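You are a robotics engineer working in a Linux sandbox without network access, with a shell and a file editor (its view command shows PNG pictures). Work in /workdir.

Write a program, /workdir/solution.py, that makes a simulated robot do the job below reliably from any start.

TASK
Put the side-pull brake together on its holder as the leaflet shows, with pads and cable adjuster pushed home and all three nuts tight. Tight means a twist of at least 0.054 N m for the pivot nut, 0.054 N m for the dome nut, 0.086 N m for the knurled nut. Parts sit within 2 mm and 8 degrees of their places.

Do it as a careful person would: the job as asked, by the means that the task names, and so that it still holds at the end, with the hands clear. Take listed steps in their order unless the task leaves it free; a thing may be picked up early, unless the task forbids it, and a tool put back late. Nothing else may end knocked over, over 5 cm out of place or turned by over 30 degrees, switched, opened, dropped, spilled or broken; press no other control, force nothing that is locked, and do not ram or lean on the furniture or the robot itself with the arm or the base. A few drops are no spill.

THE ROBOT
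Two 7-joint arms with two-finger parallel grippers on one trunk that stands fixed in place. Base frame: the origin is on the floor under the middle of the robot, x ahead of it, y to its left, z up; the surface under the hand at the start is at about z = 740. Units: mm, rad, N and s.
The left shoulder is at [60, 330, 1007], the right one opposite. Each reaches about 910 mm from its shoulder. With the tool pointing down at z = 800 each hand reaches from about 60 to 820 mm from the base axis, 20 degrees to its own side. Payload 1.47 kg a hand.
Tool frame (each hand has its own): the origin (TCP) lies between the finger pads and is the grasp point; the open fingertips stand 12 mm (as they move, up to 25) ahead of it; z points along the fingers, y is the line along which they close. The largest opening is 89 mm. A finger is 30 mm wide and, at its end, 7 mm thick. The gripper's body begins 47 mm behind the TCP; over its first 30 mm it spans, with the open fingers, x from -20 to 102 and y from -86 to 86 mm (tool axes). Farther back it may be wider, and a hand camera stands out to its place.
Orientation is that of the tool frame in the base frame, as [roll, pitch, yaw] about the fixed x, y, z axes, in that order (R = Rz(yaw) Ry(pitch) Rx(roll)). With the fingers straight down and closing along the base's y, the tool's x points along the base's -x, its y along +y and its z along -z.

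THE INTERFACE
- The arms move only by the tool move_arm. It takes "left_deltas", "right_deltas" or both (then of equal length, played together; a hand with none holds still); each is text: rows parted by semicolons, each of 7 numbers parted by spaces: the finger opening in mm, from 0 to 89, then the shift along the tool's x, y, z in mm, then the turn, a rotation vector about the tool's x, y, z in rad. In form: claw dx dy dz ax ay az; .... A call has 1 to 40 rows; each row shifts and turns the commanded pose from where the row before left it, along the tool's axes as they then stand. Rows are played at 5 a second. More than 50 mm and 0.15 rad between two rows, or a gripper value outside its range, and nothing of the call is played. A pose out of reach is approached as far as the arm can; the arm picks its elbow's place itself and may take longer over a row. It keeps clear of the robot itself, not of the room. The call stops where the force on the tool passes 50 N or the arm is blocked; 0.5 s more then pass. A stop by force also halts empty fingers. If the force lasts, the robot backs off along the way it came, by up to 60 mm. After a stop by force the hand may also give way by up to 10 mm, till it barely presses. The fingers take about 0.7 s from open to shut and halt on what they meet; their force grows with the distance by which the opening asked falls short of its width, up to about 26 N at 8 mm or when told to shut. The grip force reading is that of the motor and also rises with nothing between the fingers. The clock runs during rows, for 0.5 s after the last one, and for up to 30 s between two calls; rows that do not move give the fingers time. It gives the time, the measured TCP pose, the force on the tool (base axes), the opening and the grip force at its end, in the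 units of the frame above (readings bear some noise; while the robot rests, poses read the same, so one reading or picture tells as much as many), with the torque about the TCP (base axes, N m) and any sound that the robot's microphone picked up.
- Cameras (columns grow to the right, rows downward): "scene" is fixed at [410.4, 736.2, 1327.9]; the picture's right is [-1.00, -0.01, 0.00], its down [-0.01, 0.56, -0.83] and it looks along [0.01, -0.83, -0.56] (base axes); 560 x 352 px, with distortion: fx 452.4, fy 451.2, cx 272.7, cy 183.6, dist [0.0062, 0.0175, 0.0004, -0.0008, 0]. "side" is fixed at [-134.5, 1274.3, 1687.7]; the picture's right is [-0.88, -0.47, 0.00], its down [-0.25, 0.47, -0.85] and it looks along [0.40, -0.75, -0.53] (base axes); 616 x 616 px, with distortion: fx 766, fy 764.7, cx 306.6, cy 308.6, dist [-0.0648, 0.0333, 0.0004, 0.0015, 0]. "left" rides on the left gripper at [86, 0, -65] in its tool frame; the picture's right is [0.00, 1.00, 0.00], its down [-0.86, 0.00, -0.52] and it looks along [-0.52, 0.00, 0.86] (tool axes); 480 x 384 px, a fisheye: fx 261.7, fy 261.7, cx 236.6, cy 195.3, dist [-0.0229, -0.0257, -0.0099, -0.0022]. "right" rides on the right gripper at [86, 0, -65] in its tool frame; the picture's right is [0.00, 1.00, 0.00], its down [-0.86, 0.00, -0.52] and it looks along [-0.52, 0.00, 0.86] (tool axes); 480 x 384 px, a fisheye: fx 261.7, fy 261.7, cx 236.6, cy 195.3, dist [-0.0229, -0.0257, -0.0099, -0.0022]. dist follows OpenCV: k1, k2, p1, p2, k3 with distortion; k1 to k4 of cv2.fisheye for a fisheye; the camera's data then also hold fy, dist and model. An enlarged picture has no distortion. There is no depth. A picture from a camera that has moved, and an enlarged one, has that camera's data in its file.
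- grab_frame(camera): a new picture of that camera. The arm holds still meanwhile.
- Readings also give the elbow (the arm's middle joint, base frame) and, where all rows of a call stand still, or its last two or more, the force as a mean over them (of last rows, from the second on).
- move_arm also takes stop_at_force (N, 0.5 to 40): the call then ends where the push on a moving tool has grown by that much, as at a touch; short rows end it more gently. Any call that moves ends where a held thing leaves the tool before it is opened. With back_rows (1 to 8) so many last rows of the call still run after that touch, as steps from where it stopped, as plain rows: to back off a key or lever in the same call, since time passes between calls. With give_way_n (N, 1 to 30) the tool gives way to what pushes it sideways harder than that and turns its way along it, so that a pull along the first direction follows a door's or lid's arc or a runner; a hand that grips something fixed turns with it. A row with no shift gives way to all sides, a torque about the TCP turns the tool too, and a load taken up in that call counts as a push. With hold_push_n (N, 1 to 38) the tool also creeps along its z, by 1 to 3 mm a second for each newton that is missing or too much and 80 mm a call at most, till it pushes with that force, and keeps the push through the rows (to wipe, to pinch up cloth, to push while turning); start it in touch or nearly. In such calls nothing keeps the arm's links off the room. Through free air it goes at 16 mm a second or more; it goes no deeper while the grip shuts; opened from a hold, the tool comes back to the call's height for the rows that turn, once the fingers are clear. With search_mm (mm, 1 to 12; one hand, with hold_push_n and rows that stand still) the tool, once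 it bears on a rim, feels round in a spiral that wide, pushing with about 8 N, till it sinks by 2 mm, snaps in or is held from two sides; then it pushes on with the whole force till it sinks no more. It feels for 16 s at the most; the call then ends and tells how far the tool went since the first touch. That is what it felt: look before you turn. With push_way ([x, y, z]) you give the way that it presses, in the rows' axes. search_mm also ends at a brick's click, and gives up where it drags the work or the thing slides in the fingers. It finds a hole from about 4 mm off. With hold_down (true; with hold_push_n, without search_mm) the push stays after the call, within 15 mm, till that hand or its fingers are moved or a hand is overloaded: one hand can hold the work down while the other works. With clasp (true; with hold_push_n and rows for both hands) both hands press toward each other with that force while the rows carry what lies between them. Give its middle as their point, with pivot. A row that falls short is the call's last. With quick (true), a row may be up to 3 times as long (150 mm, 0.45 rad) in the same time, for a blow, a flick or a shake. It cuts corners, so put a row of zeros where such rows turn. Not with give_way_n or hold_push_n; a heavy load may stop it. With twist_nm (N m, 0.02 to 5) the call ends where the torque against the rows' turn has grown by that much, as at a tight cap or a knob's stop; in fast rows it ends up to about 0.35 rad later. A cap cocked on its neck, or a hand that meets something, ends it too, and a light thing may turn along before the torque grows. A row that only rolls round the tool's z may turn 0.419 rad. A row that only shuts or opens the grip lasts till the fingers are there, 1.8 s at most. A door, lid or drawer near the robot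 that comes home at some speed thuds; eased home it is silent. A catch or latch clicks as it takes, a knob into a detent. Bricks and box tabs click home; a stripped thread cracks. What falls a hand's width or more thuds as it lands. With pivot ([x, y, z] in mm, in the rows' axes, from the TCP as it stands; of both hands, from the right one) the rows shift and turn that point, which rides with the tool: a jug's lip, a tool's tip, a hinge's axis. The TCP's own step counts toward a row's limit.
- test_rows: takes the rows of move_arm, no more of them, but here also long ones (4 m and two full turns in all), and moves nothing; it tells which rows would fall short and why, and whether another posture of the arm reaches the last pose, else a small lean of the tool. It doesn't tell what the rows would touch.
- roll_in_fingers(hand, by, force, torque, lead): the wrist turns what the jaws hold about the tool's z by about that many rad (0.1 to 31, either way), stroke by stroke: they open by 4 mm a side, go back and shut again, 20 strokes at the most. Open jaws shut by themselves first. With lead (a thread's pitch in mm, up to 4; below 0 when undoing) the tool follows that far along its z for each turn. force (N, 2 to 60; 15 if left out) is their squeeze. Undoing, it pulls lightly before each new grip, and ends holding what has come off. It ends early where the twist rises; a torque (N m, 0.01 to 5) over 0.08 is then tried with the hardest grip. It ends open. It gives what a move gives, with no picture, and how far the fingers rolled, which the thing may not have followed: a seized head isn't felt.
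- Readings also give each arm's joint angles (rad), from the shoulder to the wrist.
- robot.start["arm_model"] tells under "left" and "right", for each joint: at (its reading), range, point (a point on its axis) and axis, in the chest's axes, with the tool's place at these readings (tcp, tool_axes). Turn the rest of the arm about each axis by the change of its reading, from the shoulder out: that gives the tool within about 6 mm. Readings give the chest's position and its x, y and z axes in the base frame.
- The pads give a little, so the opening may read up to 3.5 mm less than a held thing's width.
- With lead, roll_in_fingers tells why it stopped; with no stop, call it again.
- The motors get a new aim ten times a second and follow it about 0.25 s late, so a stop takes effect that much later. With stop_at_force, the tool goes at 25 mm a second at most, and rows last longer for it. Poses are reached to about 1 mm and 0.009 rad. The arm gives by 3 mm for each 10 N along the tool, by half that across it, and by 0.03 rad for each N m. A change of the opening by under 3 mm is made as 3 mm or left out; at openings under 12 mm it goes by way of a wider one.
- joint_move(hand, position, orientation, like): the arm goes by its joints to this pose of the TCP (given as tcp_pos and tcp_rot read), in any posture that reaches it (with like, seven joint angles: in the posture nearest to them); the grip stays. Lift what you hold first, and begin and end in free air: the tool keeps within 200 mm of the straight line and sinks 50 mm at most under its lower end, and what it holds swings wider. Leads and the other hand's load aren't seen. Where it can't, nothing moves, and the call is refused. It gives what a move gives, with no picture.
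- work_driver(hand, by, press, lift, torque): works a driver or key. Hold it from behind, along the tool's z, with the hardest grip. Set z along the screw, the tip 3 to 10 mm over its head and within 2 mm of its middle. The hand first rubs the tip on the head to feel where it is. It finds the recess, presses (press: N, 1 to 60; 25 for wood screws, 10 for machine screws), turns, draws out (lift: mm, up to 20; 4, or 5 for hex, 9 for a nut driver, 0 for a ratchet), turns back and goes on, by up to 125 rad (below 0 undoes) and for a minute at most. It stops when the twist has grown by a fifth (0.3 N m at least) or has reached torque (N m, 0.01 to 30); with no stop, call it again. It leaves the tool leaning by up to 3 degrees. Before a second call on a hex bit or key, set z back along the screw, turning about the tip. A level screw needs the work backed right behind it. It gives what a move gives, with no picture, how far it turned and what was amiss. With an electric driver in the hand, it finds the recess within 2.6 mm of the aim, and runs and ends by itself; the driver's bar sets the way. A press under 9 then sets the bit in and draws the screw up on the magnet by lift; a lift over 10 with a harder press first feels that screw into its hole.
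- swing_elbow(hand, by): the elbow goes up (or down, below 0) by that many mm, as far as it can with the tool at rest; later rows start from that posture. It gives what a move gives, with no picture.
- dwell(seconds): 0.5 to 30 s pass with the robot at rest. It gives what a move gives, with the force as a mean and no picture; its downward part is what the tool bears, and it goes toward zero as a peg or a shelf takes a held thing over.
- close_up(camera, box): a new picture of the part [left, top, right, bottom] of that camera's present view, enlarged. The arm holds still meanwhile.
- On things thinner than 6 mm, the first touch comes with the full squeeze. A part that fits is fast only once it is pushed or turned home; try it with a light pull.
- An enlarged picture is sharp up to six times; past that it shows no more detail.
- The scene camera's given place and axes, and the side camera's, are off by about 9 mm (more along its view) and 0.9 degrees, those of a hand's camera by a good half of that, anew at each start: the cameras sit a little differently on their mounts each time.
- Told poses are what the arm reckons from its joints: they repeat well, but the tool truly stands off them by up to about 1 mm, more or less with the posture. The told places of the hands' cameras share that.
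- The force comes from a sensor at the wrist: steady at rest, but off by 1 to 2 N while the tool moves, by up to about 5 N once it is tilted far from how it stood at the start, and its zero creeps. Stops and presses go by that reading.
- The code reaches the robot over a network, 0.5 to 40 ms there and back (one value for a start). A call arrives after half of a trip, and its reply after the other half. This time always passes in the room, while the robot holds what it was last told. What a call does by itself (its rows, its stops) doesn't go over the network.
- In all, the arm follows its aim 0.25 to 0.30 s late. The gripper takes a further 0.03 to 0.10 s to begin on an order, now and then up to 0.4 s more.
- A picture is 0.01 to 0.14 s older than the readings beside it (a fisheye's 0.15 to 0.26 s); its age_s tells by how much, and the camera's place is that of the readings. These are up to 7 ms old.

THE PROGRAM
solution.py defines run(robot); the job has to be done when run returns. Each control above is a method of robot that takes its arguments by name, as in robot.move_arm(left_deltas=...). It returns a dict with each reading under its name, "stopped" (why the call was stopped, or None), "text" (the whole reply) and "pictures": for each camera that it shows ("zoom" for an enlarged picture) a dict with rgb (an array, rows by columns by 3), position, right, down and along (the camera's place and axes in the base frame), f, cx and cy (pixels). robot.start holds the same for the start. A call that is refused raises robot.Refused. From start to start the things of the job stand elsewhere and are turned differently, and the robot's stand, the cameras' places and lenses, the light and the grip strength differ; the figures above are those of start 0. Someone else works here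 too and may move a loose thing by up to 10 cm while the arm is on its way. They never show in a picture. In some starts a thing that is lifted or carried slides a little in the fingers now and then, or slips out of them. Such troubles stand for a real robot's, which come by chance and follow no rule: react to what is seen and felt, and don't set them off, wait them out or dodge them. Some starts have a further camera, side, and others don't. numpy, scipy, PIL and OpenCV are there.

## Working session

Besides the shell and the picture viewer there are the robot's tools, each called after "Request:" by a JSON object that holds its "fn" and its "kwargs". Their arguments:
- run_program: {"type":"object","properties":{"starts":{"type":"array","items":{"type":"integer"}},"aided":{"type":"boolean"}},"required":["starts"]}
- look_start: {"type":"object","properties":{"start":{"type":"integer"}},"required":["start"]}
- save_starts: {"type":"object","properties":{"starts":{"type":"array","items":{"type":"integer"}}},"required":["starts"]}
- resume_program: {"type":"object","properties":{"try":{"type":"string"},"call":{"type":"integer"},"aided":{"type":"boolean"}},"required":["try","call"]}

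Start 0 reads:
clock: 0.0
left_tcp_pos: [377.5, 267.8, 1100.0]
left_tcp_rot: [3.14, 0.0, -3.14]
left_ft_force: [0.0, 0.0, 0.0]
left_moment: [0.0, 0.0, 0.0]
left_gripper_width: 88.8
left_grasp_force: 0.1
left_joint angles: [0.909, -0.614, -0.492, 2.129, -0.278, 1.569, -2.642]
left_elbow: [-0.9, 449.0, 1273.2]
right_tcp_pos: [446.1, -121.4, 995.5]
right_tcp_rot: [3.141, 0.0, -3.14]
right_ft_force: [0.0, 0.0, 0.0]
right_moment: [0.0, 0.0, 0.0]
right_gripper_width: 88.8
right_grasp_force: 0.2
right_joint angles: [0.73, -0.122, -0.223, 2.089, -0.03, 1.171, -2.623]
right_elbow: [78.9, -329.2, 1303.9]
chest position: [-0.0, -0.0, 1007.1]
chest axes: [[1.0, 0.0, 0.0], [0.0, 1.0, 0.0], [0.0, 0.0, 1.0]]
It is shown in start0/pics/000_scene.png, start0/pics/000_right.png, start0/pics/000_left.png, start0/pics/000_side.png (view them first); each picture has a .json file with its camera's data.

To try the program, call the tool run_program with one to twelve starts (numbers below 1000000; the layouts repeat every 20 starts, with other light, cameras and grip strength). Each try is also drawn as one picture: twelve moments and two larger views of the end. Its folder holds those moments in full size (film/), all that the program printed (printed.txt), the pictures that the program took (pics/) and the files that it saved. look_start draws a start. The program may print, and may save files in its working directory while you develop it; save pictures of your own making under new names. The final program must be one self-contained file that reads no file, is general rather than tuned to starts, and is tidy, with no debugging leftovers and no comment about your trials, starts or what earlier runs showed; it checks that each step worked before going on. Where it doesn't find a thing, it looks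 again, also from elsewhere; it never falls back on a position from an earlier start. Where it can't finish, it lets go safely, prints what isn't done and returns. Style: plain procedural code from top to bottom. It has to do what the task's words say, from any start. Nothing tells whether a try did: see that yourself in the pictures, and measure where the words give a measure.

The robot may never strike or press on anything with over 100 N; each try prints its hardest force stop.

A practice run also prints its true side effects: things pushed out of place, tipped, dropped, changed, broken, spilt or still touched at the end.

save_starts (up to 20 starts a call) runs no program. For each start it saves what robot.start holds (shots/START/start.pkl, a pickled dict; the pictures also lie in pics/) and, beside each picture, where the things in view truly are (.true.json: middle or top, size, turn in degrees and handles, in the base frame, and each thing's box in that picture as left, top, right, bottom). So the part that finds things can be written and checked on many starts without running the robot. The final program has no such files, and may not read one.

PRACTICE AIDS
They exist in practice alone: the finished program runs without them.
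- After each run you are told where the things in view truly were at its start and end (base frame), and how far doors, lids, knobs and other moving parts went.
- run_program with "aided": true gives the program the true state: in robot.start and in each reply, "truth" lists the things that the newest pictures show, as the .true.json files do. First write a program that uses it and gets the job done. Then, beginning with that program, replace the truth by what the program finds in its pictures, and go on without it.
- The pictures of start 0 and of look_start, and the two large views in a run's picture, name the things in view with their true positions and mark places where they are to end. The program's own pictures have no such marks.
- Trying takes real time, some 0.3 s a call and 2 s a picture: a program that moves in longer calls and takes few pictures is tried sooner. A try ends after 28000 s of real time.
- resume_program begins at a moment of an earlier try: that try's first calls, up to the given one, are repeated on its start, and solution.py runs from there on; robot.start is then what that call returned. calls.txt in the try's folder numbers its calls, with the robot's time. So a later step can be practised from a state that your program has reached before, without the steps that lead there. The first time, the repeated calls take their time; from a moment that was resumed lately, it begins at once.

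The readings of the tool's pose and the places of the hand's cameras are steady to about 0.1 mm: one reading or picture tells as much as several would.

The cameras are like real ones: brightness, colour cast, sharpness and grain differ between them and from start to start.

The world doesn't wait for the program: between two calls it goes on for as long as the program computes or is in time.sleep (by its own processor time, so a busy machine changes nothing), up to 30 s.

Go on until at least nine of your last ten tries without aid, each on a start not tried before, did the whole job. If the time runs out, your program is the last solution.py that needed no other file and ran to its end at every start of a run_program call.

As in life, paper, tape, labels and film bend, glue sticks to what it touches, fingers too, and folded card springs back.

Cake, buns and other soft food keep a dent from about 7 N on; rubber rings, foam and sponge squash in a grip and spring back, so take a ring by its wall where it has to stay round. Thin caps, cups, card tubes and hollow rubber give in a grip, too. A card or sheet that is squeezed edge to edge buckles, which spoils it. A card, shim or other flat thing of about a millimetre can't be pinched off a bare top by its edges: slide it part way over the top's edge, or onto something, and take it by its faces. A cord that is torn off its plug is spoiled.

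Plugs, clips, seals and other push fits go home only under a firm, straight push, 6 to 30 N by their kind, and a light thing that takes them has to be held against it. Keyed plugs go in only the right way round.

```bash
cd /workdir; ls -laR . | head -60; for f in start0/pics/*.json; do echo $f; cat $f; echo; done; nproc; free -g; python3 --version
```

```text
.:
total 16
drwxr-xr-x  4 agent agent 4096 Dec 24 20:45 .
drwxr-xr-x 22 root  root  4096 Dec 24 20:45 ..
drwxr-xr-x  2 agent agent 4096 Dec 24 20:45 pics
drwxr-xr-x  3 agent agent 4096 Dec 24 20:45 start0

./pics:
total 8
drwxr-xr-x 2 agent agent 4096 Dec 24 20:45 .
drwxr-xr-x 4 agent agent 4096 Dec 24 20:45 ..

./start0:
total 12
drwxr-xr-x 3 agent agent 4096 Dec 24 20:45 .
drwxr-xr-x 4 agent agent 4096 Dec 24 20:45 ..
drwxr-xr-x 2 agent agent 4096 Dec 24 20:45 pics

./start0/pics:
total 1428
drwxr-xr-x 2 agent agent   4096 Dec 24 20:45 .
drwxr-xr-x 3 agent agent   4096 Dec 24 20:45 ..
-rw-r--r-- 1 agent agent    271 Jan  1  1970 000_left.json
-rw-r--r-- 1 agent agent 300075 Jan  1  1970 000_left.png
-rw-r--r-- 1 agent agent    271 Jan  1  1970 000_right.json
-rw-r--r-- 1 agent agent 253051 Jan  1  1970 000_right.png
-rw-r--r-- 1 agent agent    273 Jan  1  1970 000_scene.json
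-rw-r--r-- 1 agent agent 296206 Jan  1  1970 000_scene.png
-rw-r--r-- 1 agent agent    274 Jan  1  1970 000_side.json
-rw-r--r-- 1 agent agent 578852 Jan  1  1970 000_side.png
start0/pics/000_left.json
{"position": [290.8, 268.6, 1165.3], "right": [-0.0021, 1.0, 0.002], "down": [0.8555, 0.0008, 0.5179], "along": [0.5179, 0.0028, -0.8555], "f": 261.7, "cx": 236.6, "cy": 195.3, "fy": 261.7, "dist": [-0.0229, -0.0257, -0.0099, -0.0022], "model": "fisheye", "age_s": 0.187}
start0/pics/000_right.json
{"position": [359.0, -122.1, 1061.1], "right": [-0.0018, 1.0, 0.0004], "down": [0.856, 0.0013, 0.5171], "along": [0.5171, 0.0012, -0.856], "f": 261.7, "cx": 236.6, "cy": 195.3, "fy": 261.7, "dist": [-0.0229, -0.0257, -0.0099, -0.0022], "model": "fisheye", "age_s": 0.221}
start0/pics/000_scene.json
{"position": [410.4, 736.2, 1327.9], "right": [-0.9999, -0.0134, 0.0], "down": [-0.0075, 0.557, -0.8305], "along": [0.0111, -0.8304, -0.557], "f": 452.4, "cx": 272.7, "cy": 183.6, "fy": 451.2, "dist": [0.0062, 0.0175, 0.0004, -0.0008, 0], "model": "radial", "age_s": 0.029}
start0/pics/000_side.json
{"position": [-134.5, 1274.3, 1687.7], "right": [-0.8845, -0.4666, 0.0], "down": [-0.2473, 0.4688, -0.848], "along": [0.3956, -0.75, -0.5301], "f": 766.0, "cx": 306.6, "cy": 308.6, "fy": 764.7, "dist": [-0.0648, 0.0333, 0.0004, 0.0015, 0], "model": "radial", "age_s": 0.045}
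2
               total        used        free      shared  buff/cache   available
Mem:               3           0           3           0           0           3
Swap:              0           0           0
Python 3.13.15
```

View /workdir/start0/pics/000_scene.png

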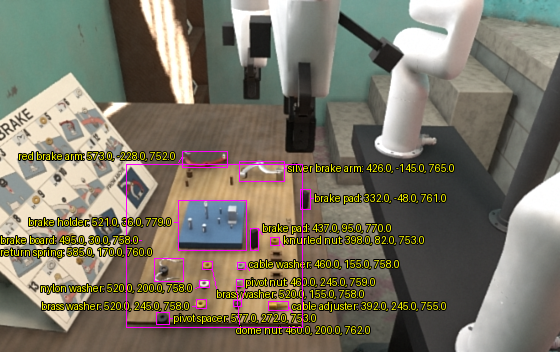

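View /workdir/start0/pics/000_right.png

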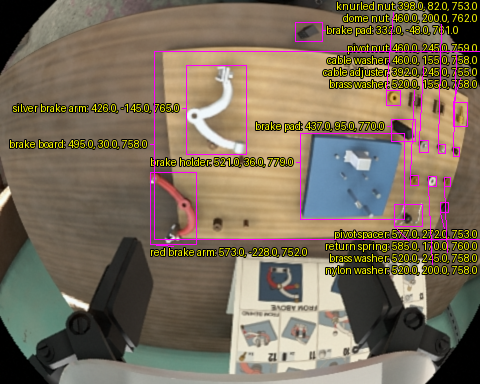

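View /workdir/start0/pics/000_left.png

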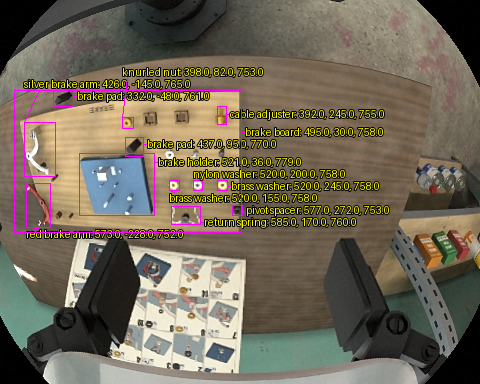

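View /workdir/start0/pics/000_side.png

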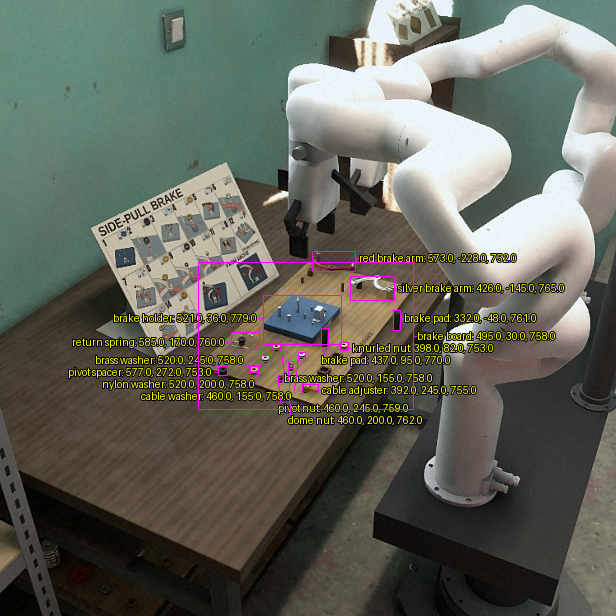

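Request:
{"fn": "save_starts", "kwargs": {"starts": [0,1,2,3,4,5,6,7,8,9,10,11,12,13,14,15,16,17,18,19]}}

```text
shots/0: start.pkl, pics/000_scene.true.json, pics/000_right.true.json, pics/000_left.true.json, pics/000_side.true.json
shots/1: start.pkl, pics/000_scene.true.json, pics/000_right.true.json, pics/000_left.true.json, pics/000_side.true.json
shots/2: start.pkl, pics/000_scene.true.json, pics/000_right.true.json, pics/000_left.true.json, pics/000_side.true.json
shots/3: start.pkl, pics/000_scene.true.json, pics/000_right.true.json, pics/000_left.true.json, pics/000_side.true.json
shots/4: start.pkl, pics/000_scene.true.json, pics/000_right.true.json, pics/000_left.true.json, pics/000_side.true.json
shots/5: start.pkl, pics/000_scene.true.json, pics/000_right.true.json, pics/000_left.true.json, pics/000_side.true.json
shots/6: start.pkl, pics/000_scene.true.json, pics/000_right.true.json, pics/000_left.true.json, pics/000_side.true.json
shots/7: start.pkl, pics/000_scene.true.json, pics/000_right.true.json, pics/000_left.true.json, pics/000_side.true.json
shots/8: start.pkl, pics/000_scene.true.json, pics/000_right.true.json, pics/000_left.true.json, pics/000_side.true.json
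shots/9: start.pkl, pics/000_scene.true.json, pics/000_right.true.json, pics/000_left.true.json, pics/000_side.true.json
shots/10: start.pkl, pics/000_scene.true.json, pics/000_right.true.json, pics/000_left.true.json, pics/000_side.true.json
shots/11: start.pkl, pics/000_scene.true.json, pics/000_right.true.json, pics/000_left.true.json, pics/000_side.true.json
shots/12: start.pkl, pics/000_scene.true.json, pics/000_right.true.json, pics/000_left.true.json, pics/000_side.true.json
shots/13: start.pkl, pics/000_scene.true.json, pics/000_right.true.json, pics/000_left.true.json, pics/000_side.true.json
shots/14: start.pkl, pics/000_scene.true.json, pics/000_right.true.json, pics/000_left.true.json, pics/000_side.true.json
shots/15: start.pkl, pics/000_scene.true.json, pics/000_right.true.json, pics/000_left.true.json, pics/000_side.true.json
shots/16: start.pkl, pics/000_scene.true.json, pics/000_right.true.json, pics/000_left.true.json, pics/000_side.true.json
shots/17: start.pkl, pics/000_scene.true.json, pics/000_right.true.json, pics/000_left.true.json, pics/000_side.true.json
shots/18: start.pkl, pics/000_scene.true.json, pics/000_right.true.json, pics/000_left.true.json, pics/000_side.true.json
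shots/19: start.pkl, pics/000_scene.true.json, pics/000_right.true.json, pics/000_left.true.json, pics/000_side.true.json
```

```bash
cd /workdir; ls shots/0 shots/0/* pics | head -50; cat shots/0/pics/*right*.true.json; pip list 2>/dev/null
```

```text
shots/0/start.pkl

pics:

shots/0:
pics
start.pkl

shots/0/pics:
000_left.json
000_left.png
000_left.true.json
000_right.json
000_right.png
000_right.true.json
000_scene.json
000_scene.png
000_scene.true.json
000_side.json
000_side.png
000_side.true.json
{"time_s": 0.0, "things": [{"name": "pivot spacer", "centre": [577.0, 272.0, 753.0], "size": [18.0, 18.0, 8.0], "yaw": 47.0, "tilt": 0, "foot_top_z": [749.0, 757.0], "box": [440, 202, 448, 212]}, {"name": "return spring", "centre": [585.0, 170.0, 760.0], "size": [60.0, 44.0, 6.0], "yaw": -90.0, "tilt": 0, "foot_top_z": [757.0, 763.0], "box": [394, 204, 422, 226]}, {"name": "brass washer", "centre": [520.0, 245.0, 758.0], "size": [17.0, 17.0, 2.0], "yaw": -90.0, "tilt": 0, "foot_top_z": [757.0, 759.0], "box": [444, 177, 450, 186]}, {"name": "red brake arm", "centre": [573.0, -228.0, 752.0], "size": [102.0, 69.0, 34.0], "yaw": 42.0, "tilt": 8, "foot_top_z": [728.0, 776.0], "box": [150, 172, 196, 244]}, {"name": "nylon washer", "centre": [520.0, 200.0, 758.0], "size": [17.0, 17.0, 2.0], "yaw": -90.0, "tilt": 0, "foot_top_z": [757.0, 759.0], "box": [428, 176, 436, 186]}, {"name": "silver brake arm", "centre": [426.0, -145.0, 765.0], "size": [72.0, 96.0, 34.0], "yaw": -99.0, "tilt": 1, "foot_top_z": [748.0, 783.0], "box": [186, 65, 246, 154]}, {"name": "brass washer", "centre": [520.0, 155.0, 758.0], "size": [17.0, 17.0, 2.0], "yaw": -90.0, "tilt": 0, "foot_top_z": [757.0, 759.0], "box": [410, 175, 418, 185]}, {"name": "brake pad", "centre": [332.0, -48.0, 761.0], "size": [13.0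, 12.0, 42.0], "yaw": 128.0, "tilt": 0, "foot_top_z": [740.0, 782.0], "box": [295, 22, 322, 41]}, {"name": "brake pad", "centre": [437.0, 95.0, 770.0], "size": [13.0, 12.0, 42.0], "yaw": 28.0, "tilt": 0, "foot_top_z": [749.0, 791.0], "box": [391, 119, 415, 141]}, {"name": "cable adjuster", "centre": [392.0, 245.0, 755.0], "size": [13.0, 13.0, 31.0], "yaw": -90.0, "tilt": 90, "foot_top_z": [749.0, 762.0], "box": [453, 102, 467, 126]}, {"name": "cable washer", "centre": [460.0, 155.0, 758.0], "size": [15.0, 15.0, 2.0], "yaw": -90.0, "tilt": 0, "foot_top_z": [757.0, 759.0], "box": [419, 140, 428, 152]}, {"name": "pivot nut", "centre": [460.0, 245.0, 759.0], "size": [10.0, 12.0, 5.0], "yaw": -90.0, "tilt": 0, "foot_top_z": [757.0, 762.0], "box": [453, 147, 459, 156]}, {"name": "dome nut", "centre": [460.0, 200.0, 762.0], "size": [10.0, 12.0, 11.0], "yaw": -90.0, "tilt": 0, "foot_top_z": [757.0, 768.0], "box": [438, 144, 445, 153]}, {"name": "knurled nut", "centre": [398.0, 82.0, 753.0], "size": [16.0, 16.0, 8.0], "yaw": -174.0, "tilt": 0, "foot_top_z": [749.0, 757.0], "box": [386, 90, 400, 105]}, {"name": "brake holder", "centre": [521.0, 36.0, 779.0], "size": [136.0, 122.0, 60.0], "yaw": -90.0, "tilt": 0, "foot_top_z": [749.0, 809.0], "box": [300, 133, 404, 219]}, {"name": "brake board", "centre": [495.0, 30.0, 758.0], "size": [490.0, 280.0, 37.0], "yaw": -90.0, "tilt": 0, "foot_top_z": [740.0, 777.0], "box": [154, 51, 480, 239]}]}
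```

```bash
cd /workdir; python3 -c "
import numpy, scipy, cv2, PIL; print(numpy.__version__, scipy.__version__, cv2.__version__, PIL.__version__)
import pickle
s=pickle.load(open('shots/0/start.pkl','rb'))
for k,v in s.items():
    if k=='pictures':
        for c,p in v.items(): print(c,{a:(b if a!='rgb' else b.shape) for a,b in p.items()})
    else: print(k,repr(v))
"; python3 -c "import pkgutil; print([m.name for m in pkgutil.iter_modules() if 'site-packages' in str(m.module_finder)])"; which gcc g++ cc
```

```text
2.3.5 1.16.1 4.12.0 12.3.0
stopped None
text 'clock: 0.0\nleft_tcp_pos: [377.5, 267.8, 1100.0]\nleft_tcp_rot: [3.14, 0.0, -3.14]\nleft_ft_force: [0.0, 0.0, 0.0]\nleft_moment: [0.0, 0.0, 0.0]\nleft_gripper_width: 88.8\nleft_grasp_force: 0.1\nleft_joint angles: [0.909, -0.614, -0.492, 2.129, -0.278, 1.569, -2.642]\nleft_elbow: [-0.9, 449.0, 1273.2]\nright_tcp_pos: [446.1, -121.4, 995.5]\nright_tcp_rot: [3.141, 0.0, -3.14]\nright_ft_force: [0.0, 0.0, 0.0]\nright_moment: [0.0, 0.0, 0.0]\nright_gripper_width: 88.8\nright_grasp_force: 0.2\nright_joint angles: [0.73, -0.122, -0.223, 2.089, -0.03, 1.171, -2.623]\nright_elbow: [78.9, -329.2, 1303.9]\nchest position: [-0.0, -0.0, 1007.1]\nchest axes: [[1.0, 0.0, 0.0], [0.0, 1.0, 0.0], [0.0, 0.0, 1.0]]'
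clock 0.0
left_tcp_pos [377.5, 267.8, 1100.0]
left_tcp_rot [3.14, 0.0, -3.14]
left_ft_force [0.0, 0.0, 0.0]
left_moment [0.0, 0.0, 0.0]
left_gripper_width 88.8
left_grasp_force 0.1
left_joint angles [0.909, -0.614, -0.492, 2.129, -0.278, 1.569, -2.642]
left_elbow [-0.9, 449.0, 1273.2]
right_tcp_pos [446.1, -121.4, 995.5]
right_tcp_rot [3.141, 0.0, -3.14]
right_ft_force [0.0, 0.0, 0.0]
right_moment [0.0, 0.0, 0.0]
right_gripper_width 88.8
right_grasp_force 0.2
right_joint angles [0.73, -0.122, -0.223, 2.089, -0.03, 1.171, -2.623]
right_elbow [78.9, -329.2, 1303.9]
chest position [-0.0, -0.0, 1007.1]
chest axes [[1.0, 0.0, 0.0], [0.0, 1.0, 0.0], [0.0, 0.0, 1.0]]
scene {'position': array([ 410.4,  736.2, 1327.9]), 'right': array([-0.9999, -0.0134,  0.    ]), 'down': array([-0.0075,  0.557 , -0.8305]), 'along': array([ 0.0111, -0.8304, -0.557 ]), 'f': 452.4, 'cx': 272.7, 'cy': 183.6, 'fy': 451.2, 'dist': array([ 0.0062,  0.0175,  0.0004, -0.0008,  0.    ]), 'model': 'radial', 'age_s': 0.029, 'rgb': (352, 560, 3)}
right {'position': array([ 359. , -122.1, 1061.1]), 'right': array([-1.8e-03,  1.0e+00,  4.0e-04]), 'down': array([0.856 , 0.0013, 0.5171]), 'along': array([ 0.5171,  0.0012, -0.856 ]), 'f': 261.7, 'cx': 236.6, 'cy': 195.3, 'fy': 261.7, 'dist': array([-0.0229, -0.0257, -0.0099, -0.0022]), 'model': 'fisheye', 'age_s': 0.221, 'rgb': (384, 480, 3)}
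left {'position': array([ 290.8,  268.6, 1165.3]), 'right': array([-0.0021,  1.    ,  0.002 ]), 'down': array([8.555e-01, 8.000e-04, 5.179e-01]), 'along': array([ 0.5179,  0.0028, -0.8555]), 'f': 261.7, 'cx': 236.6, 'cy': 195.3, 'fy': 261.7, 'dist': array([-0.0229, -0.0257, -0.0099, -0.0022]), 'model': 'fisheye', 'age_s': 0.187, 'rgb': (384, 480, 3)}
side {'position': array([-134.5, 1274.3, 1687.7]), 'right': array([-0.8845, -0.4666,  0.    ]), 'down': array([-0.2473,  0.4688, -0.848 ]), 'along': array([ 0.3956, -0.75  , -0.5301]), 'f': 766.0, 'cx': 306.6, 'cy': 308.6, 'fy': 764.7, 'dist': array([-0.0648,  0.0333,  0.0004,  0.0015,  0.    ]), 'model': 'radial', 'age_s': 0.045, 'rgb': (616, 616, 3)}
arm_model {'left': {'at': [0.90949, -0.61383, -0.49236, 2.1293, -0.27768, 1.56835, -2.64295], 'range': [[-3.05433, 3.05433], [-2.02458, 2.05949], [-3.05433, 3.05433], [-0.05236, 3.15905], [-3.05433, 3.05433], [-1.65806, 3.10669], [-3.05433, 3.05433]], 'point': [[60.0, 330.0, 0.0], [60.0, 330.0, 0.0], [-43.6, 463.2, 239.5], [-0.8, 448.6, 266.2], [310.5, 303.8, 339.8], [310.5, 303.8, 339.8], [377.3, 267.7, 242.8]], 'axis': [[0.0, 0.0, -1.0], [0.7892, 0.6141, 0.0], [0.3537, -0.4546, -0.8174], [0.4581, 0.8462, -0.2723], [-0.879, 0.4768, 0.0027], [0.4768, 0.879, 0.0018], [-0.0007, -0.0017, 1.0]], 'slides': [False, False, False, False, False, False, False], 'tcp': [377.4, 267.9, 93.0], 'tool_axes': [[-1.0, -0.0016, -0.0007], [-0.0016, 1.0, 0.0017], [0.0007, 0.0017, -1.0]]}, 'right': {'at': [0.72972, -0.12182, -0.22358, 2.08916, -0.02932, 1.17181, -2.62358], 'range': [[-3.05433, 3.05433], [-2.02458, 2.05949], [-3.05433, 3.05433], [-0.05236, 3.15905], [-3.05433, 3.05433], [-1.65806, 3.10669], [-3.05433, 3.05433]], 'point': [[60.0, -330.0, 0.0], [60.0, -330.0, 0.0], [33.5, -353.7, 290.8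], [79.1, -328.5, 297.1], [380.3, -159.0, 235.2], [380.3, -159.0, 235.2], [446.3, -121.3, 138.2]], 'axis': [[0.0, 0.0, 1.0], [-0.6667, 0.7453, 0.0], [-0.0906, -0.081, 0.9926], [-0.4861, 0.8735, 0.0269], [0.7999, 0.4572, -0.3888], [-0.4962, 0.8682, 0.0], [-0.0003, -0.0002, -1.0]], 'slides': [False, False, False, False, False, False, False], 'tcp': [446.2, -121.3, -11.6], 'tool_axes': [[-1.0, -0.0012, 0.0003], [-0.0012, 1.0, -0.0002], [-0.0003, -0.0002, -1.0]]}}
['OpenGL', 'PIL', 'absl', 'etils', 'fsspec', 'glfw', 'importlib_resources', 'mujoco', 'numpy', 'scipy', 'typing_extensions', 'zipp']which: no gcc in (/usr/local/sbin:/usr/local/bin:/usr/sbin:/usr/bin:/sbin:/bin)
which: no g++ in (/usr/local/sbin:/usr/local/bin:/usr/sbin:/usr/bin:/sbin:/bin)
which: no cc in (/usr/local/sbin:/usr/local/bin:/usr/sbin:/usr/bin:/sbin:/bin)
```

```bash
cd /workdir; cat > tr.py <<'E'
import json,glob,pickle
def truth(s):
    best={}
    out=[]
    for c in ['scene','right','left','side']:
        try: t=json.load(open(f'shots/{s}/pics/000_{c}.true.json'))['things']
        except: continue
        for x in t:
            k=(x['name'],tuple(x['centre']))
            if k not in best: best[k]=x; out.append(x)
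    return out
if __name__=='__main__':
  for s in range(20):
    st=pickle.load(open(f'shots/{s}/start.pkl','rb'))
    print('==',s,list(st['pictures']),st['left_tcp_pos'],st['right_tcp_pos'],st['chest position'],st['pictures']['scene']['position'])
    print('; '.join(f"{x['name'].replace('brake ','')} {[int(v) for v in x['centre']]} y{x['yaw']:.0f} t{x['tilt']}" for x in sorted(truth(s),key=lambda x:x['name'])))
E
python3 tr.py
```

```text
== 0 ['scene', 'right', 'left', 'side'] [377.5, 267.8, 1100.0] [446.1, -121.4, 995.5] [-0.0, -0.0, 1007.1] [ 410.4  736.2 1327.9]
board [495, 30, 758] y-90 t0; holder [521, 36, 779] y-90 t0; pad [332, -48, 761] y128 t0; pad [437, 95, 770] y28 t0; brass washer [520, 245, 758] y-90 t0; brass washer [520, 155, 758] y-90 t0; cable adjuster [392, 245, 755] y-90 t90; cable washer [460, 155, 758] y-90 t0; dome nut [460, 200, 762] y-90 t0; knurled nut [398, 82, 753] y-174 t0; nylon washer [520, 200, 758] y-90 t0; pivot nut [460, 245, 759] y-90 t0; pivot spacer [577, 272, 753] y47 t0; red arm [573, -228, 752] y42 t8; return spring [585, 170, 760] y-90 t0; silver arm [426, -145, 765] y-99 t1
== 1 ['scene', 'right', 'left', 'side'] [446.6, 121.6, 989.9] [423.7, -185.8, 1078.8] [-0.2, -0.2, 1007.0] [ 278.6  659.3 1206.9]
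board [445, -120, 758] y-90 t0; holder [471, -114, 779] y-90 t0; pad [433, 144, 761] y-179 t0; pad [368, -153, 770] y62 t0; brass washer [470, 95, 758] y-90 t0; brass washer [470, 5, 758] y-90 t0; cable adjuster [342, 95, 755] y-90 t90; cable washer [410, 5, 758] y-90 t0; dome nut [410, 50, 762] y-90 t0; knurled nut [385, -62, 753] y-42 t0; nylon washer [470, 50, 758] y-90 t0; pivot nut [410, 95, 759] y-90 t0; pivot spacer [517, 111, 753] y-100 t0; red arm [544, -299, 759] y-12 t16; return spring [535, 20, 760] y-90 t0; silver arm [399, -277, 756] y146 t23
== 2 ['scene', 'right', 'left', 'side'] [398.7, 235.9, 1046.8] [444.8, -127.4, 1050.2] [0.2, -0.1, 1007.0] [ 476.5  656.2 1435.1]
board [495, 30, 758] y-90 t0; holder [521, 36, 779] y-90 t0; pad [344, 96, 761] y-37 t0; pad [516, 124, 770] y-23 t0; brass washer [520, 245, 758] y-90 t0; brass washer [520, 155, 758] y-90 t0; cable adjuster [392, 245, 755] y-90 t90; cable washer [460, 155, 758] y-90 t0; dome nut [460, 200, 762] y-90 t0; knurled nut [430, 9, 753] y36 t0; nylon washer [520, 200, 758] y-90 t0; pivot nut [460, 245, 759] y-90 t0; pivot spacer [634, 170, 753] y36 t0; red arm [590, -148, 759] y-24 t16; return spring [585, 170, 760] y-90 t0; silver arm [414, -212, 751] y6 t14
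== 3 ['scene', 'right', 'left', 'side'] [416.1, 201.2, 1056.5] [413.4, -208.3, 1031.7] [-0.0, 0.1, 1007.1] [ 582.1  433.8 1554.1]
board [545, -70, 758] y-90 t0; holder [571, -64, 779] y-90 t0; pad [382, 125, 761] y-168 t0; pad [473, -12, 770] y-47 t0; brass washer [570, 145, 758] y-90 t0; brass washer [570, 55, 758] y-90 t0; cable adjuster [442, 145, 755] y-90 t90; cable washer [510, 55, 758] y-90 t0; dome nut [510, 100, 762] y-90 t0; knurled nut [451, -96, 753] y-141 t0; nylon washer [570, 100, 758] y-90 t0; pivot nut [510, 145, 759] y-90 t0; pivot spacer [702, 51, 744] y-110 t0; red arm [624, -242, 766] y-90 t0; return spring [635, 70, 760] y-90 t0; silver arm [447, -214, 756] y-101 t23
== 4 ['scene', 'right', 'left', 'side'] [399.5, 234.0, 1099.9] [448.3, -115.3, 1035.6] [0.1, -0.1, 1006.9] [ 220.7  769.4 1053.3]
board [495, -20, 758] y-90 t0; holder [521, -14, 779] y-90 t0; pad [332, -80, 761] y34 t0; pad [412, 103, 770] y12 t0; brass washer [520, 195, 758] y-90 t0; brass washer [520, 105, 758] y-90 t0; cable adjuster [392, 195, 755] y-90 t90; cable washer [460, 105, 758] y-90 t0; dome nut [460, 150, 762] y-90 t0; knurled nut [608, 52, 753] y-71 t0; nylon washer [520, 150, 758] y-90 t0; pivot nut [460, 195, 759] y-90 t0; pivot spacer [603, 212, 753] y-151 t0; red arm [574, -192, 766] y-90 t0; return spring [585, 120, 760] y-90 t0; silver arm [337, -176, 751] y131 t30
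== 5 ['scene', 'right', 'left', 'side'] [374.6, 272.0, 1099.8] [443.0, -134.6, 1013.2] [-0.2, -0.3, 1007.1] [ 262.2  628.5 1411.2]
board [495, -20, 758] y-90 t0; holder [521, -14, 779] y-90 t0; pad [475, 244, 761] y12 t0; pad [428, -96, 770] y-176 t0; brass washer [520, 195, 758] y-90 t0; brass washer [520, 105, 758] y-90 t0; cable adjuster [392, 195, 755] y-90 t90; cable washer [460, 105, 758] y-90 t0; dome nut [460, 150, 762] y-90 t0; knurled nut [420, -40, 753] y-125 t0; nylon washer [520, 150, 758] y-90 t0; pivot nut [460, 195, 759] y-90 t0; pivot spacer [571, 230, 749] y5 t52; red arm [605, -271, 756] y91 t16; return spring [585, 120, 760] y-90 t0; silver arm [438, -247, 752] y-158 t28
== 6 ['scene', 'right', 'left', 'side'] [453.1, 283.8, 1039.4] [380.4, -93.4, 1065.5] [-0.1, 0.0, 1006.9] [ 124.2  734.5 1133.9]
board [445, -20, 758] y-90 t0; holder [471, -14, 779] y-90 t0; pad [281, 30, 761] y39 t0; pad [380, 37, 770] y76 t0; brass washer [470, 195, 758] y-90 t0; brass washer [470, 105, 758] y-90 t0; cable adjuster [342, 195, 755] y-90 t90; cable washer [410, 105, 758] y-90 t0; dome nut [410, 150, 762] y-90 t0; knurled nut [361, -51, 753] y-143 t0; nylon washer [470, 150, 758] y-90 t0; pivot nut [410, 195, 759] y-90 t0; pivot spacer [596, 148, 744] y128 t0; red arm [542, -150, 759] y-22 t16; return spring [535, 120, 760] y-90 t0; silver arm [369, -205, 756] y128 t23
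== 7 ['scene', 'right', 'left', 'side'] [427.4, 177.9, 1019.7] [375.7, -111.6, 1083.8] [-0.0, -0.0, 1007.0] [ 145.4  678.1 1074.9]
board [545, -20, 758] y-90 t0; holder [571, -14, 779] y-90 t0; pad [375, 145, 745] y-110 t90; pad [468, 51, 770] y144 t0; brass washer [570, 195, 758] y-90 t0; brass washer [570, 105, 758] y-90 t0; cable adjuster [442, 195, 755] y-90 t90; cable washer [510, 105, 758] y-90 t0; dome nut [510, 150, 762] y-90 t0; knurled nut [471, -47, 753] y17 t0; nylon washer [570, 150, 758] y-90 t0; pivot nut [510, 195, 759] y-90 t0; pivot spacer [693, 125, 749] y92 t90; red arm [611, -267, 754] y0 t7; return spring [635, 120, 760] y-90 t0; silver arm [420, -193, 751] y116 t30
== 8 ['scene', 'right', 'left', 'side'] [423.9, 185.9, 1017.0] [422.5, -189.2, 1063.6] [-0.2, -0.2, 1006.9] [ 735.8  376.2 1419.1]
board [395, -120, 758] y-90 t0; holder [421, -114, 779] y-90 t0; pad [233, -71, 761] y71 t0; pad [515, -56, 770] y39 t0; brass washer [420, 95, 758] y-90 t0; brass washer [420, 5, 758] y-90 t0; cable adjuster [292, 95, 755] y-90 t90; cable washer [360, 5, 758] y-90 t0; dome nut [360, 50, 762] y-90 t0; knurled nut [315, -172, 753] y-99 t0; nylon washer [420, 50, 758] y-90 t0; pivot nut [360, 95, 759] y-90 t0; pivot spacer [521, 74, 753] y-169 t0; red arm [506, -237, 758] y176 t29; return spring [485, 20, 760] y-90 t0; silver arm [313, -279, 756] y-123 t23
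== 9 ['scene', 'right', 'left', 'side'] [411.4, 212.2, 1062.5] [418.1, -199.2, 1085.8] [0.2, 0.1, 1007.0] [ 401.4 -710.8 1371.4]
board [495, -70, 758] y-90 t0; holder [521, -64, 779] y-90 t0; pad [381, -111, 770] y162 t0; pad [426, -8, 770] y144 t0; brass washer [520, 145, 758] y-90 t0; brass washer [520, 55, 758] y-90 t0; cable adjuster [392, 145, 755] y-90 t90; cable washer [460, 55, 758] y-90 t0; dome nut [460, 100, 762] y-90 t0; knurled nut [400, -140, 753] y-90 t0; nylon washer [520, 100, 758] y-90 t0; pivot nut [460, 145, 759] y-90 t0; pivot spacer [616, 164, 753] y-143 t0; red arm [574, -242, 766] y-90 t0; return spring [585, 70, 760] y-90 t0; silver arm [428, -256, 756] y111 t23
== 10 ['scene', 'right', 'left', 'side'] [430.3, 291.5, 1036.6] [462.8, -7.7, 1012.6] [0.1, -0.0, 1007.1] [ 909.1   96.7 1490.6]
holder [421, 36, 779] y-90 t0; leaflet [664, 29, 873] y-88 t0; pad [446, -52, 770] y81 t0; pad [503, -12, 770] y176 t0; brass washer [420, 245, 758] y-90 t0; brass washer [420, 155, 758] y-90 t0; cable adjuster [292, 245, 755] y-90 t90; cable washer [360, 155, 758] y-90 t0; dome nut [360, 200, 762] y-90 t0; knurled nut [521, 62, 753] y4 t0; nylon washer [420, 200, 758] y-90 t0; pivot nut [360, 245, 759] y-90 t0; pivot spacer [550, 269, 744] y166 t0; red arm [481, -145, 759] y-172 t16; return spring [485, 170, 760] y-90 t0; silver arm [279, -192, 751] y-58 t14
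== 11 ['scene', 'right', 'left', 'side'] [466.4, 247.2, 1011.5] [450.6, -106.5, 1022.9] [0.1, 0.1, 1007.0] [  10.5  624.6 1161. ]
board [445, -20, 758] y-90 t0; holder [471, -14, 779] y-90 t0; pad [283, 160, 745] y-73 t90; pad [361, 117, 770] y68 t0; brass washer [470, 195, 758] y-90 t0; brass washer [470, 105, 758] y-90 t0; cable adjuster [342, 195, 755] y-90 t90; cable washer [410, 105, 758] y-90 t0; dome nut [410, 150, 762] y-90 t0; knurled nut [369, -35, 753] y162 t0; nylon washer [470, 150, 758] y-90 t0; pivot nut [410, 195, 759] y-90 t0; pivot spacer [518, 236, 749] y2 t90; red arm [542, -170, 760] y-58 t17; return spring [535, 120, 760] y-90 t0; silver arm [366, -259, 751] y-7 t14
== 12 ['scene', 'right', 'left', 'side'] [360.9, 151.8, 1094.2] [437.9, -149.6, 1028.3] [-0.2, 0.0, 1007.1] [ 226.5  623.2 1347. ]
board [495, -20, 758] y-90 t0; holder [521, -14, 779] y-90 t0; pad [399, 242, 761] y-147 t0; pad [603, -17, 770] y86 t0; brass washer [520, 195, 758] y-90 t0; brass washer [520, 105, 758] y-90 t0; cable adjuster [392, 195, 755] y-90 t90; cable washer [460, 105, 758] y-90 t0; dome nut [460, 150, 762] y-90 t0; knurled nut [426, -53, 753] y94 t0; nylon washer [520, 150, 758] y-90 t0; pivot nut [460, 195, 759] y-90 t0; pivot spacer [643, 3, 749] y-90 t90; red arm [574, -192, 766] y-90 t0; return spring [585, 120, 760] y-90 t0; silver arm [402, -258, 750] y45 t14
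== 13 ['scene', 'right', 'left', 'side'] [415.8, 311.0, 1055.6] [390.4, -29.3, 1054.5] [-0.0, 0.1, 1006.9] [ 824.9  615.5 1365.9]
board [445, 30, 758] y-90 t0; holder [471, 36, 779] y-90 t0; pad [280, 208, 761] y-143 t0; pad [434, 126, 770] y124 t0; brass washer [470, 245, 758] y-90 t0; brass washer [470, 155, 758] y-90 t0; cable adjuster [342, 245, 755] y-90 t90; cable washer [410, 155, 758] y-90 t0; dome nut [410, 200, 762] y-90 t0; knurled nut [560, 65, 753] y-108 t0; nylon washer [470, 200, 758] y-90 t0; pivot nut [410, 245, 759] y-90 t0; pivot spacer [673, 272, 744] y-110 t0; red arm [529, -208, 759] y30 t16; return spring [535, 170, 760] y-90 t0; silver arm [449, -99, 756] y-92 t23
== 14 ['scene', 'right', 'left', 'side'] [369.9, 277.5, 1073.7] [445.4, -124.2, 997.2] [0.2, 0.0, 1007.0] [ 709.7  377.2 1572.7]
board [445, -20, 758] y-90 t0; holder [471, -14, 779] y-90 t0; pad [501, 212, 770] y39 t0; pad [374, -1, 770] y-161 t0; brass washer [470, 195, 758] y-90 t0; brass washer [470, 105, 758] y-90 t0; cable adjuster [342, 195, 755] y-90 t90; cable washer [410, 105, 758] y-90 t0; dome nut [410, 150, 762] y-90 t0; knurled nut [560, -61, 753] y51 t0; nylon washer [470, 150, 758] y-90 t0; pivot nut [410, 195, 759] y-90 t0; pivot spacer [559, 244, 744] y121 t180; red arm [546, -181, 759] y114 t16; return spring [535, 120, 760] y-90 t0; silver arm [418, -177, 756] y144 t23
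== 15 ['scene', 'right', 'left', 'side'] [389.3, 250.3, 1067.5] [450.1, -108.6, 1039.3] [0.0, -0.2, 1007.1] [ 926.7  244.  1480.8]
board [445, 30, 758] y-90 t0; holder [471, 36, 779] y-90 t0; pad [287, 30, 761] y80 t0; pad [393, 125, 770] y5 t0; brass washer [470, 245, 758] y-90 t0; brass washer [470, 155, 758] y-90 t0; cable adjuster [342, 245, 755] y-90 t90; cable washer [410, 155, 758] y-90 t0; dome nut [410, 200, 762] y-90 t0; knurled nut [369, 12, 753] y-23 t0; nylon washer [470, 200, 758] y-90 t0; pivot nut [410, 245, 759] y-90 t0; pivot spacer [592, 173, 749] y87 t90; red arm [532, -195, 760] y3 t13; return spring [535, 170, 760] y-90 t0; silver arm [273, -85, 747] y165 t23
== 16 ['scene', 'right', 'left', 'side'] [387.6, 55.0, 1052.9] [383.5, -258.4, 1082.3] [0.2, 0.1, 1007.0] [  80.9 -159.4 1691.2]
board [445, -120, 758] y-90 t0; holder [471, -114, 779] y-90 t0; pad [389, 144, 761] y170 t0; pad [345, -25, 770] y-90 t0; brass washer [470, 95, 758] y-90 t0; brass washer [470, 5, 758] y-90 t0; cable adjuster [342, 95, 755] y-90 t90; cable washer [410, 5, 758] y-90 t0; dome nut [410, 50, 762] y-90 t0; knurled nut [572, -108, 753] y-126 t0; nylon washer [470, 50, 758] y-90 t0; pivot nut [410, 95, 759] y-90 t0; pivot spacer [547, -206, 753] y2 t0; red arm [538, -335, 758] y77 t15; return spring [535, 20, 760] y-90 t0; silver arm [328, -105, 751] y-63 t14
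== 17 ['scene', 'right', 'left', 'side'] [417.3, 333.6, 1040.9] [531.5, -18.3, 1032.7] [-0.0, 0.1, 1006.9] [ -37.1  777.8 1092. ]
holder [421, 36, 779] y-90 t0; leaflet [689, 119, 873] y-97 t0; pad [262, 125, 770] y176 t0; pad [296, -8, 770] y-133 t0; brass washer [420, 245, 758] y-90 t0; brass washer [420, 155, 758] y-90 t0; cable adjuster [292, 245, 755] y-90 t90; cable washer [360, 155, 758] y-90 t0; dome nut [360, 200, 762] y-90 t0; knurled nut [305, 36, 753] y26 t0; nylon washer [420, 200, 758] y-90 t0; pivot nut [360, 245, 759] y-90 t0; pivot spacer [541, 249, 749] y-118 t44; red arm [484, -153, 761] y83 t20; return spring [485, 170, 760] y-90 t0; silver arm [297, -139, 756] y-79 t23
== 18 ['scene', 'right', 'left', 'side'] [380.3, 263.6, 1097.5] [460.8, -44.3, 1043.6] [-0.2, 0.0, 1007.1] [ 314.8  740.5 1360.9]
board [445, 30, 758] y-90 t0; holder [471, 36, 779] y-90 t0; pad [316, 142, 770] y-157 t0; pad [345, 125, 770] y-90 t0; brass washer [470, 245, 758] y-90 t0; brass washer [470, 155, 758] y-90 t0; cable adjuster [342, 245, 755] y-90 t90; cable washer [410, 155, 758] y-90 t0; dome nut [410, 200, 762] y-90 t0; knurled nut [369, 33, 753] y-157 t0; nylon washer [470, 200, 758] y-90 t0; pivot nut [410, 245, 759] y-90 t0; pivot spacer [528, 242, 753] y-15 t0; red arm [533, -112, 759] y13 t16; return spring [535, 170, 760] y-90 t0; silver arm [311, -160, 751] y-150 t16
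== 19 ['scene', 'right', 'left', 'side'] [431.2, 168.9, 1001.7] [360.6, -152.1, 1097.6] [0.0, -0.0, 1007.0] [ 267.2 -695.7 1432.4]
board [495, -120, 758] y-90 t0; holder [521, -114, 779] y-90 t0; pad [386, -90, 770] y127 t0; pad [620, -57, 770] y-40 t0; brass washer [520, 95, 758] y-90 t0; brass washer [520, 5, 758] y-90 t0; cable adjuster [392, 95, 755] y-90 t90; cable washer [460, 5, 758] y-90 t0; dome nut [460, 50, 762] y-90 t0; knurled nut [421, -144, 753] y-73 t0; nylon washer [520, 50, 758] y-90 t0; pivot nut [460, 95, 759] y-90 t0; pivot spacer [655, 69, 744] y157 t0; red arm [599, -273, 759] y113 t16; return spring [585, 20, 760] y-90 t0; silver arm [442, -244, 756] y-78 t23
```

```bash
cd /workdir; cat > solution.py <<'E'
import numpy as np, pickle
from scipy.spatial.transform import Rotation as Rot
from PIL import Image
def run(robot):
    # left hand above the leaflet, camera facing it
    r=robot.start
    r=robot.move_arm(left_deltas="89 -25 -30 0 0 0 0;"*6+"89 0 0 0 0 0 0")
    print(r['text']); print(r.keys()); print({k:list(v) for k,v in r['pictures'].items()})
    r=robot.move_arm(left_deltas="89 0 0 15 0 -0.05 0;"*5+"89 0 0 0 0 0 0")
    print(r['text'])
    r=robot.grab_frame(camera='left'); print(r['text'])
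    r=robot.close_up(camera='side',box=[85,155,285,355]); print(r['text'])
    print({a:(b if a!='rgb' else b.shape) for a,b in r['pictures']['zoom'].items()})
    r=robot.close_up(camera='left',box=[60,100,360,384]); print(r['text'])
    print({a:(b if a!='rgb' else b.shape) for a,b in r['pictures']['zoom'].items()})
E
```

```text
(no output)
```

Request:
{"fn": "run_program", "kwargs": {"starts": [0]}}

```text
start 0: the program ran to its end; ended at 4 s after 5 calls; force stops 0; side effects: none; picture: runs/002_start0/film.png
truly, at the start (base frame, mm): pivot spacer middle [577.0, 272.0, 753.0], turned 47.0 degrees; return spring middle [585.0, 170.0, 760.0], turned -90.0 degrees; brass washer middle [520.0, 245.0, 758.0], turned -90.0 degrees; red brake arm middle [573.0, -228.0, 752.0], turned 42.0 degrees; nylon washer middle [520.0, 200.0, 758.0], turned -90.0 degrees; silver brake arm middle [426.0, -145.0, 765.0], turned -99.0 degrees; brass washer middle [520.0, 155.0, 758.0], turned -90.0 degrees; brake pad middle [332.0, -48.0, 761.0], turned 128.0 degrees; brake pad middle [437.0, 95.0, 770.0], turned 28.0 degrees; cable adjuster middle [392.0, 245.0, 755.0], turned -90.0 degrees; cable washer middle [460.0, 155.0, 758.0], turned -90.0 degrees; pivot nut middle [460.0, 245.0, 759.0], turned -90.0 degrees; dome nut middle [460.0, 200.0, 762.0], turned -90.0 degrees; knurled nut middle [398.0, 82.0, 753.0], turned -174.0 degrees; brake holder middle [521.0, 36.0, 779.0], turned -90.0 degrees; brake board middle [495.0, 30.0, 758.0], turned -90.0 degrees
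truly, at the end (base frame, mm): pivot spacer middle [577.0, 272.0, 753.0], turned 47.0 degrees; return spring middle [585.0, 170.0, 760.0], turned -90.0 degrees; brass washer middle [520.0, 245.0, 758.0], turned -90.0 degrees; red brake arm middle [573.0, -228.0, 752.0], turned 42.0 degrees; nylon washer middle [520.0, 200.0, 758.0], turned -90.0 degrees; silver brake arm middle [426.0, -145.0, 765.0], turned -99.0 degrees; brass washer middle [520.0, 155.0, 758.0], turned -90.0 degrees; brake pad middle [332.0, -48.0, 761.0], turned 128.0 degrees; brake pad middle [437.0, 95.0, 770.0], turned 28.0 degrees; cable adjuster middle [392.0, 245.0, 755.0], turned -90.0 degrees; cable washer middle [460.0, 155.0, 758.0], turned -90.0 degrees; pivot nut middle [460.0, 245.0, 759.0], turned -90.0 degrees; dome nut middle [460.0, 200.0, 762.0], turned -90.0 degrees; knurled nut middle [398.0, 82.0, 753.0], turned -174.0 degrees; brake holder middle [521.0, 36.0, 779.0], turned -90.0 degrees; brake board middle [495.0, 30.0, 758.0], turned -90.0 degrees
, -0.002, -3.141]
left_ft_force: [-0.2, -0.2, -0.8]
left_moment: [0.03, -0.02, 0.02]
left_gripper_width: 88.8
left_grasp_force: 0.1
left_joint angles: [0.972, 0.213, -0.579, 1.436, 0.115, 1.529, -2.742]
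left_elbow: [142.9, 259.1, 1284.0]
right_tcp_pos: [446.2, -121.5, 995.5]
right_tcp_rot: [3.141, 0.0, -3.14]
right_ft_force: [0.1, 0.2, 0.1]
right_moment: [-0.04, 0.02, 0.0]
right_gripper_width: 88.8
right_grasp_force: 0.0
right_joint angles: [0.73, -0.122, -0.223, 2.089, -0.03, 1.171, -2.623]
right_elbow: [78.9, -329.2, 1303.9]
left joints allow a turn about the tool's z of: [0.349, -6.283]
chest position: [-0.0, -0.1, 1007.1]
chest axes: [[1.0, -0.0001, 0.0], [0.0001, 1.0, 0.0], [0.0, 0.0, 1.0]]
dict_keys(['stopped', 'text', 'clock', 'left_tcp_pos', 'left_tcp_rot', 'left_ft_force', 'left_moment', 'left_gripper_width', 'left_grasp_force', 'left_joint angles', 'left_elbow', 'right_tcp_pos', 'right_tcp_rot', 'right_ft_force', 'right_moment', 'right_gripper_width', 'right_grasp_force', 'right_joint angles', 'right_elbow', "left joints allow a turn about the tool's z of", 'chest position', 'chest axes', 'pictures'])
{}
clock: 3.8
left_tcp_pos: [534.8, 87.6, 1025.4]
left_tcp_rot: [3.141, 0.25, -3.138]
left_ft_force: [0.3, 0.3, 0.2]
left_moment: [-0.04, 0.06, -0.01]
left_gripper_width: 88.8
left_grasp_force: 0.0
left_joint angles: [1.049, 0.021, -0.536, 1.92, -0.134, 0.991, -2.562]
left_elbow: [108.9, 299.1, 1299.0]
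right_tcp_pos: [446.1, -121.4, 995.5]
right_tcp_rot: [3.141, 0.0, -3.14]
right_ft_force: [0.0, 0.1, 0.2]
right_moment: [-0.03, 0.0, 0.0]
right_gripper_width: 88.8
right_grasp_force: 0.1
right_joint angles: [0.73, -0.122, -0.223, 2.089, -0.03, 1.171, -2.623]
right_elbow: [78.9, -329.2, 1303.9]
left joints allow a turn about the tool's z of: [0.349, -5.585]
chest position: [-0.0, -0.0, 1007.1]
chest axes: [[1.0, 0.0, 0.0], [0.0, 1.0, 0.0], [0.0, 0.0, 1.0]]
taken
3.05 times; it has an f, cx and cy of its own
{'position': array([-134.5, 1274.3, 1687.7]), 'right': array([-0.8845, -0.4666,  0.    ]), 'down': array([-0.2473,  0.4688, -0.848 ]), 'along': array([ 0.3956, -0.75  , -0.5301]), 'f': 2334.5, 'cx': 681.8, 'cy': 473.3, 'age_s': 0.043, 'rgb': (616, 616, 3)}
0.94 times; it has an f, cx and cy of its own
{'position': array([ 434.5,   88.3, 1067.6]), 'right': array([-4.e-03,  1.e+00,  2.e-04]), 'down': array([0.7011, 0.0026, 0.713 ]), 'along': array([ 0.713 ,  0.003 , -0.7012]), 'f': 246.8, 'cx': 310.0, 'cy': 133.0, 'age_s': 0.181, 'rgb': (480, 480, 3)}
```

```bash
cd /workdir; ls -R runs/002_start0; cat runs/002_start0/calls.txt
```

```text
runs/002_start0:
calls.txt
film
film.png
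pics
printed.txt
solution.py

runs/002_start0/film:
00_0s.png
01_0s.png
02_0s.png
03_0s.png
04_0s.png
05_0s.png
06_4s.png
07_4s.png
08_4s.png
09_4s.png
10_4s.png
11_4s.png

runs/002_start0/pics:
000_left.json
000_left.png
000_right.json
000_right.png
000_scene.json
000_scene.png
000_side.json
000_side.png
003_left.json
003_left.png
004_zoom.json
004_zoom.png
005_zoom.json
005_zoom.png
1 2.0 s move_arm
2 3.8 s move_arm
3 3.8 s grab_frame
4 3.9 s close_up
5 3.9 s close_up
```

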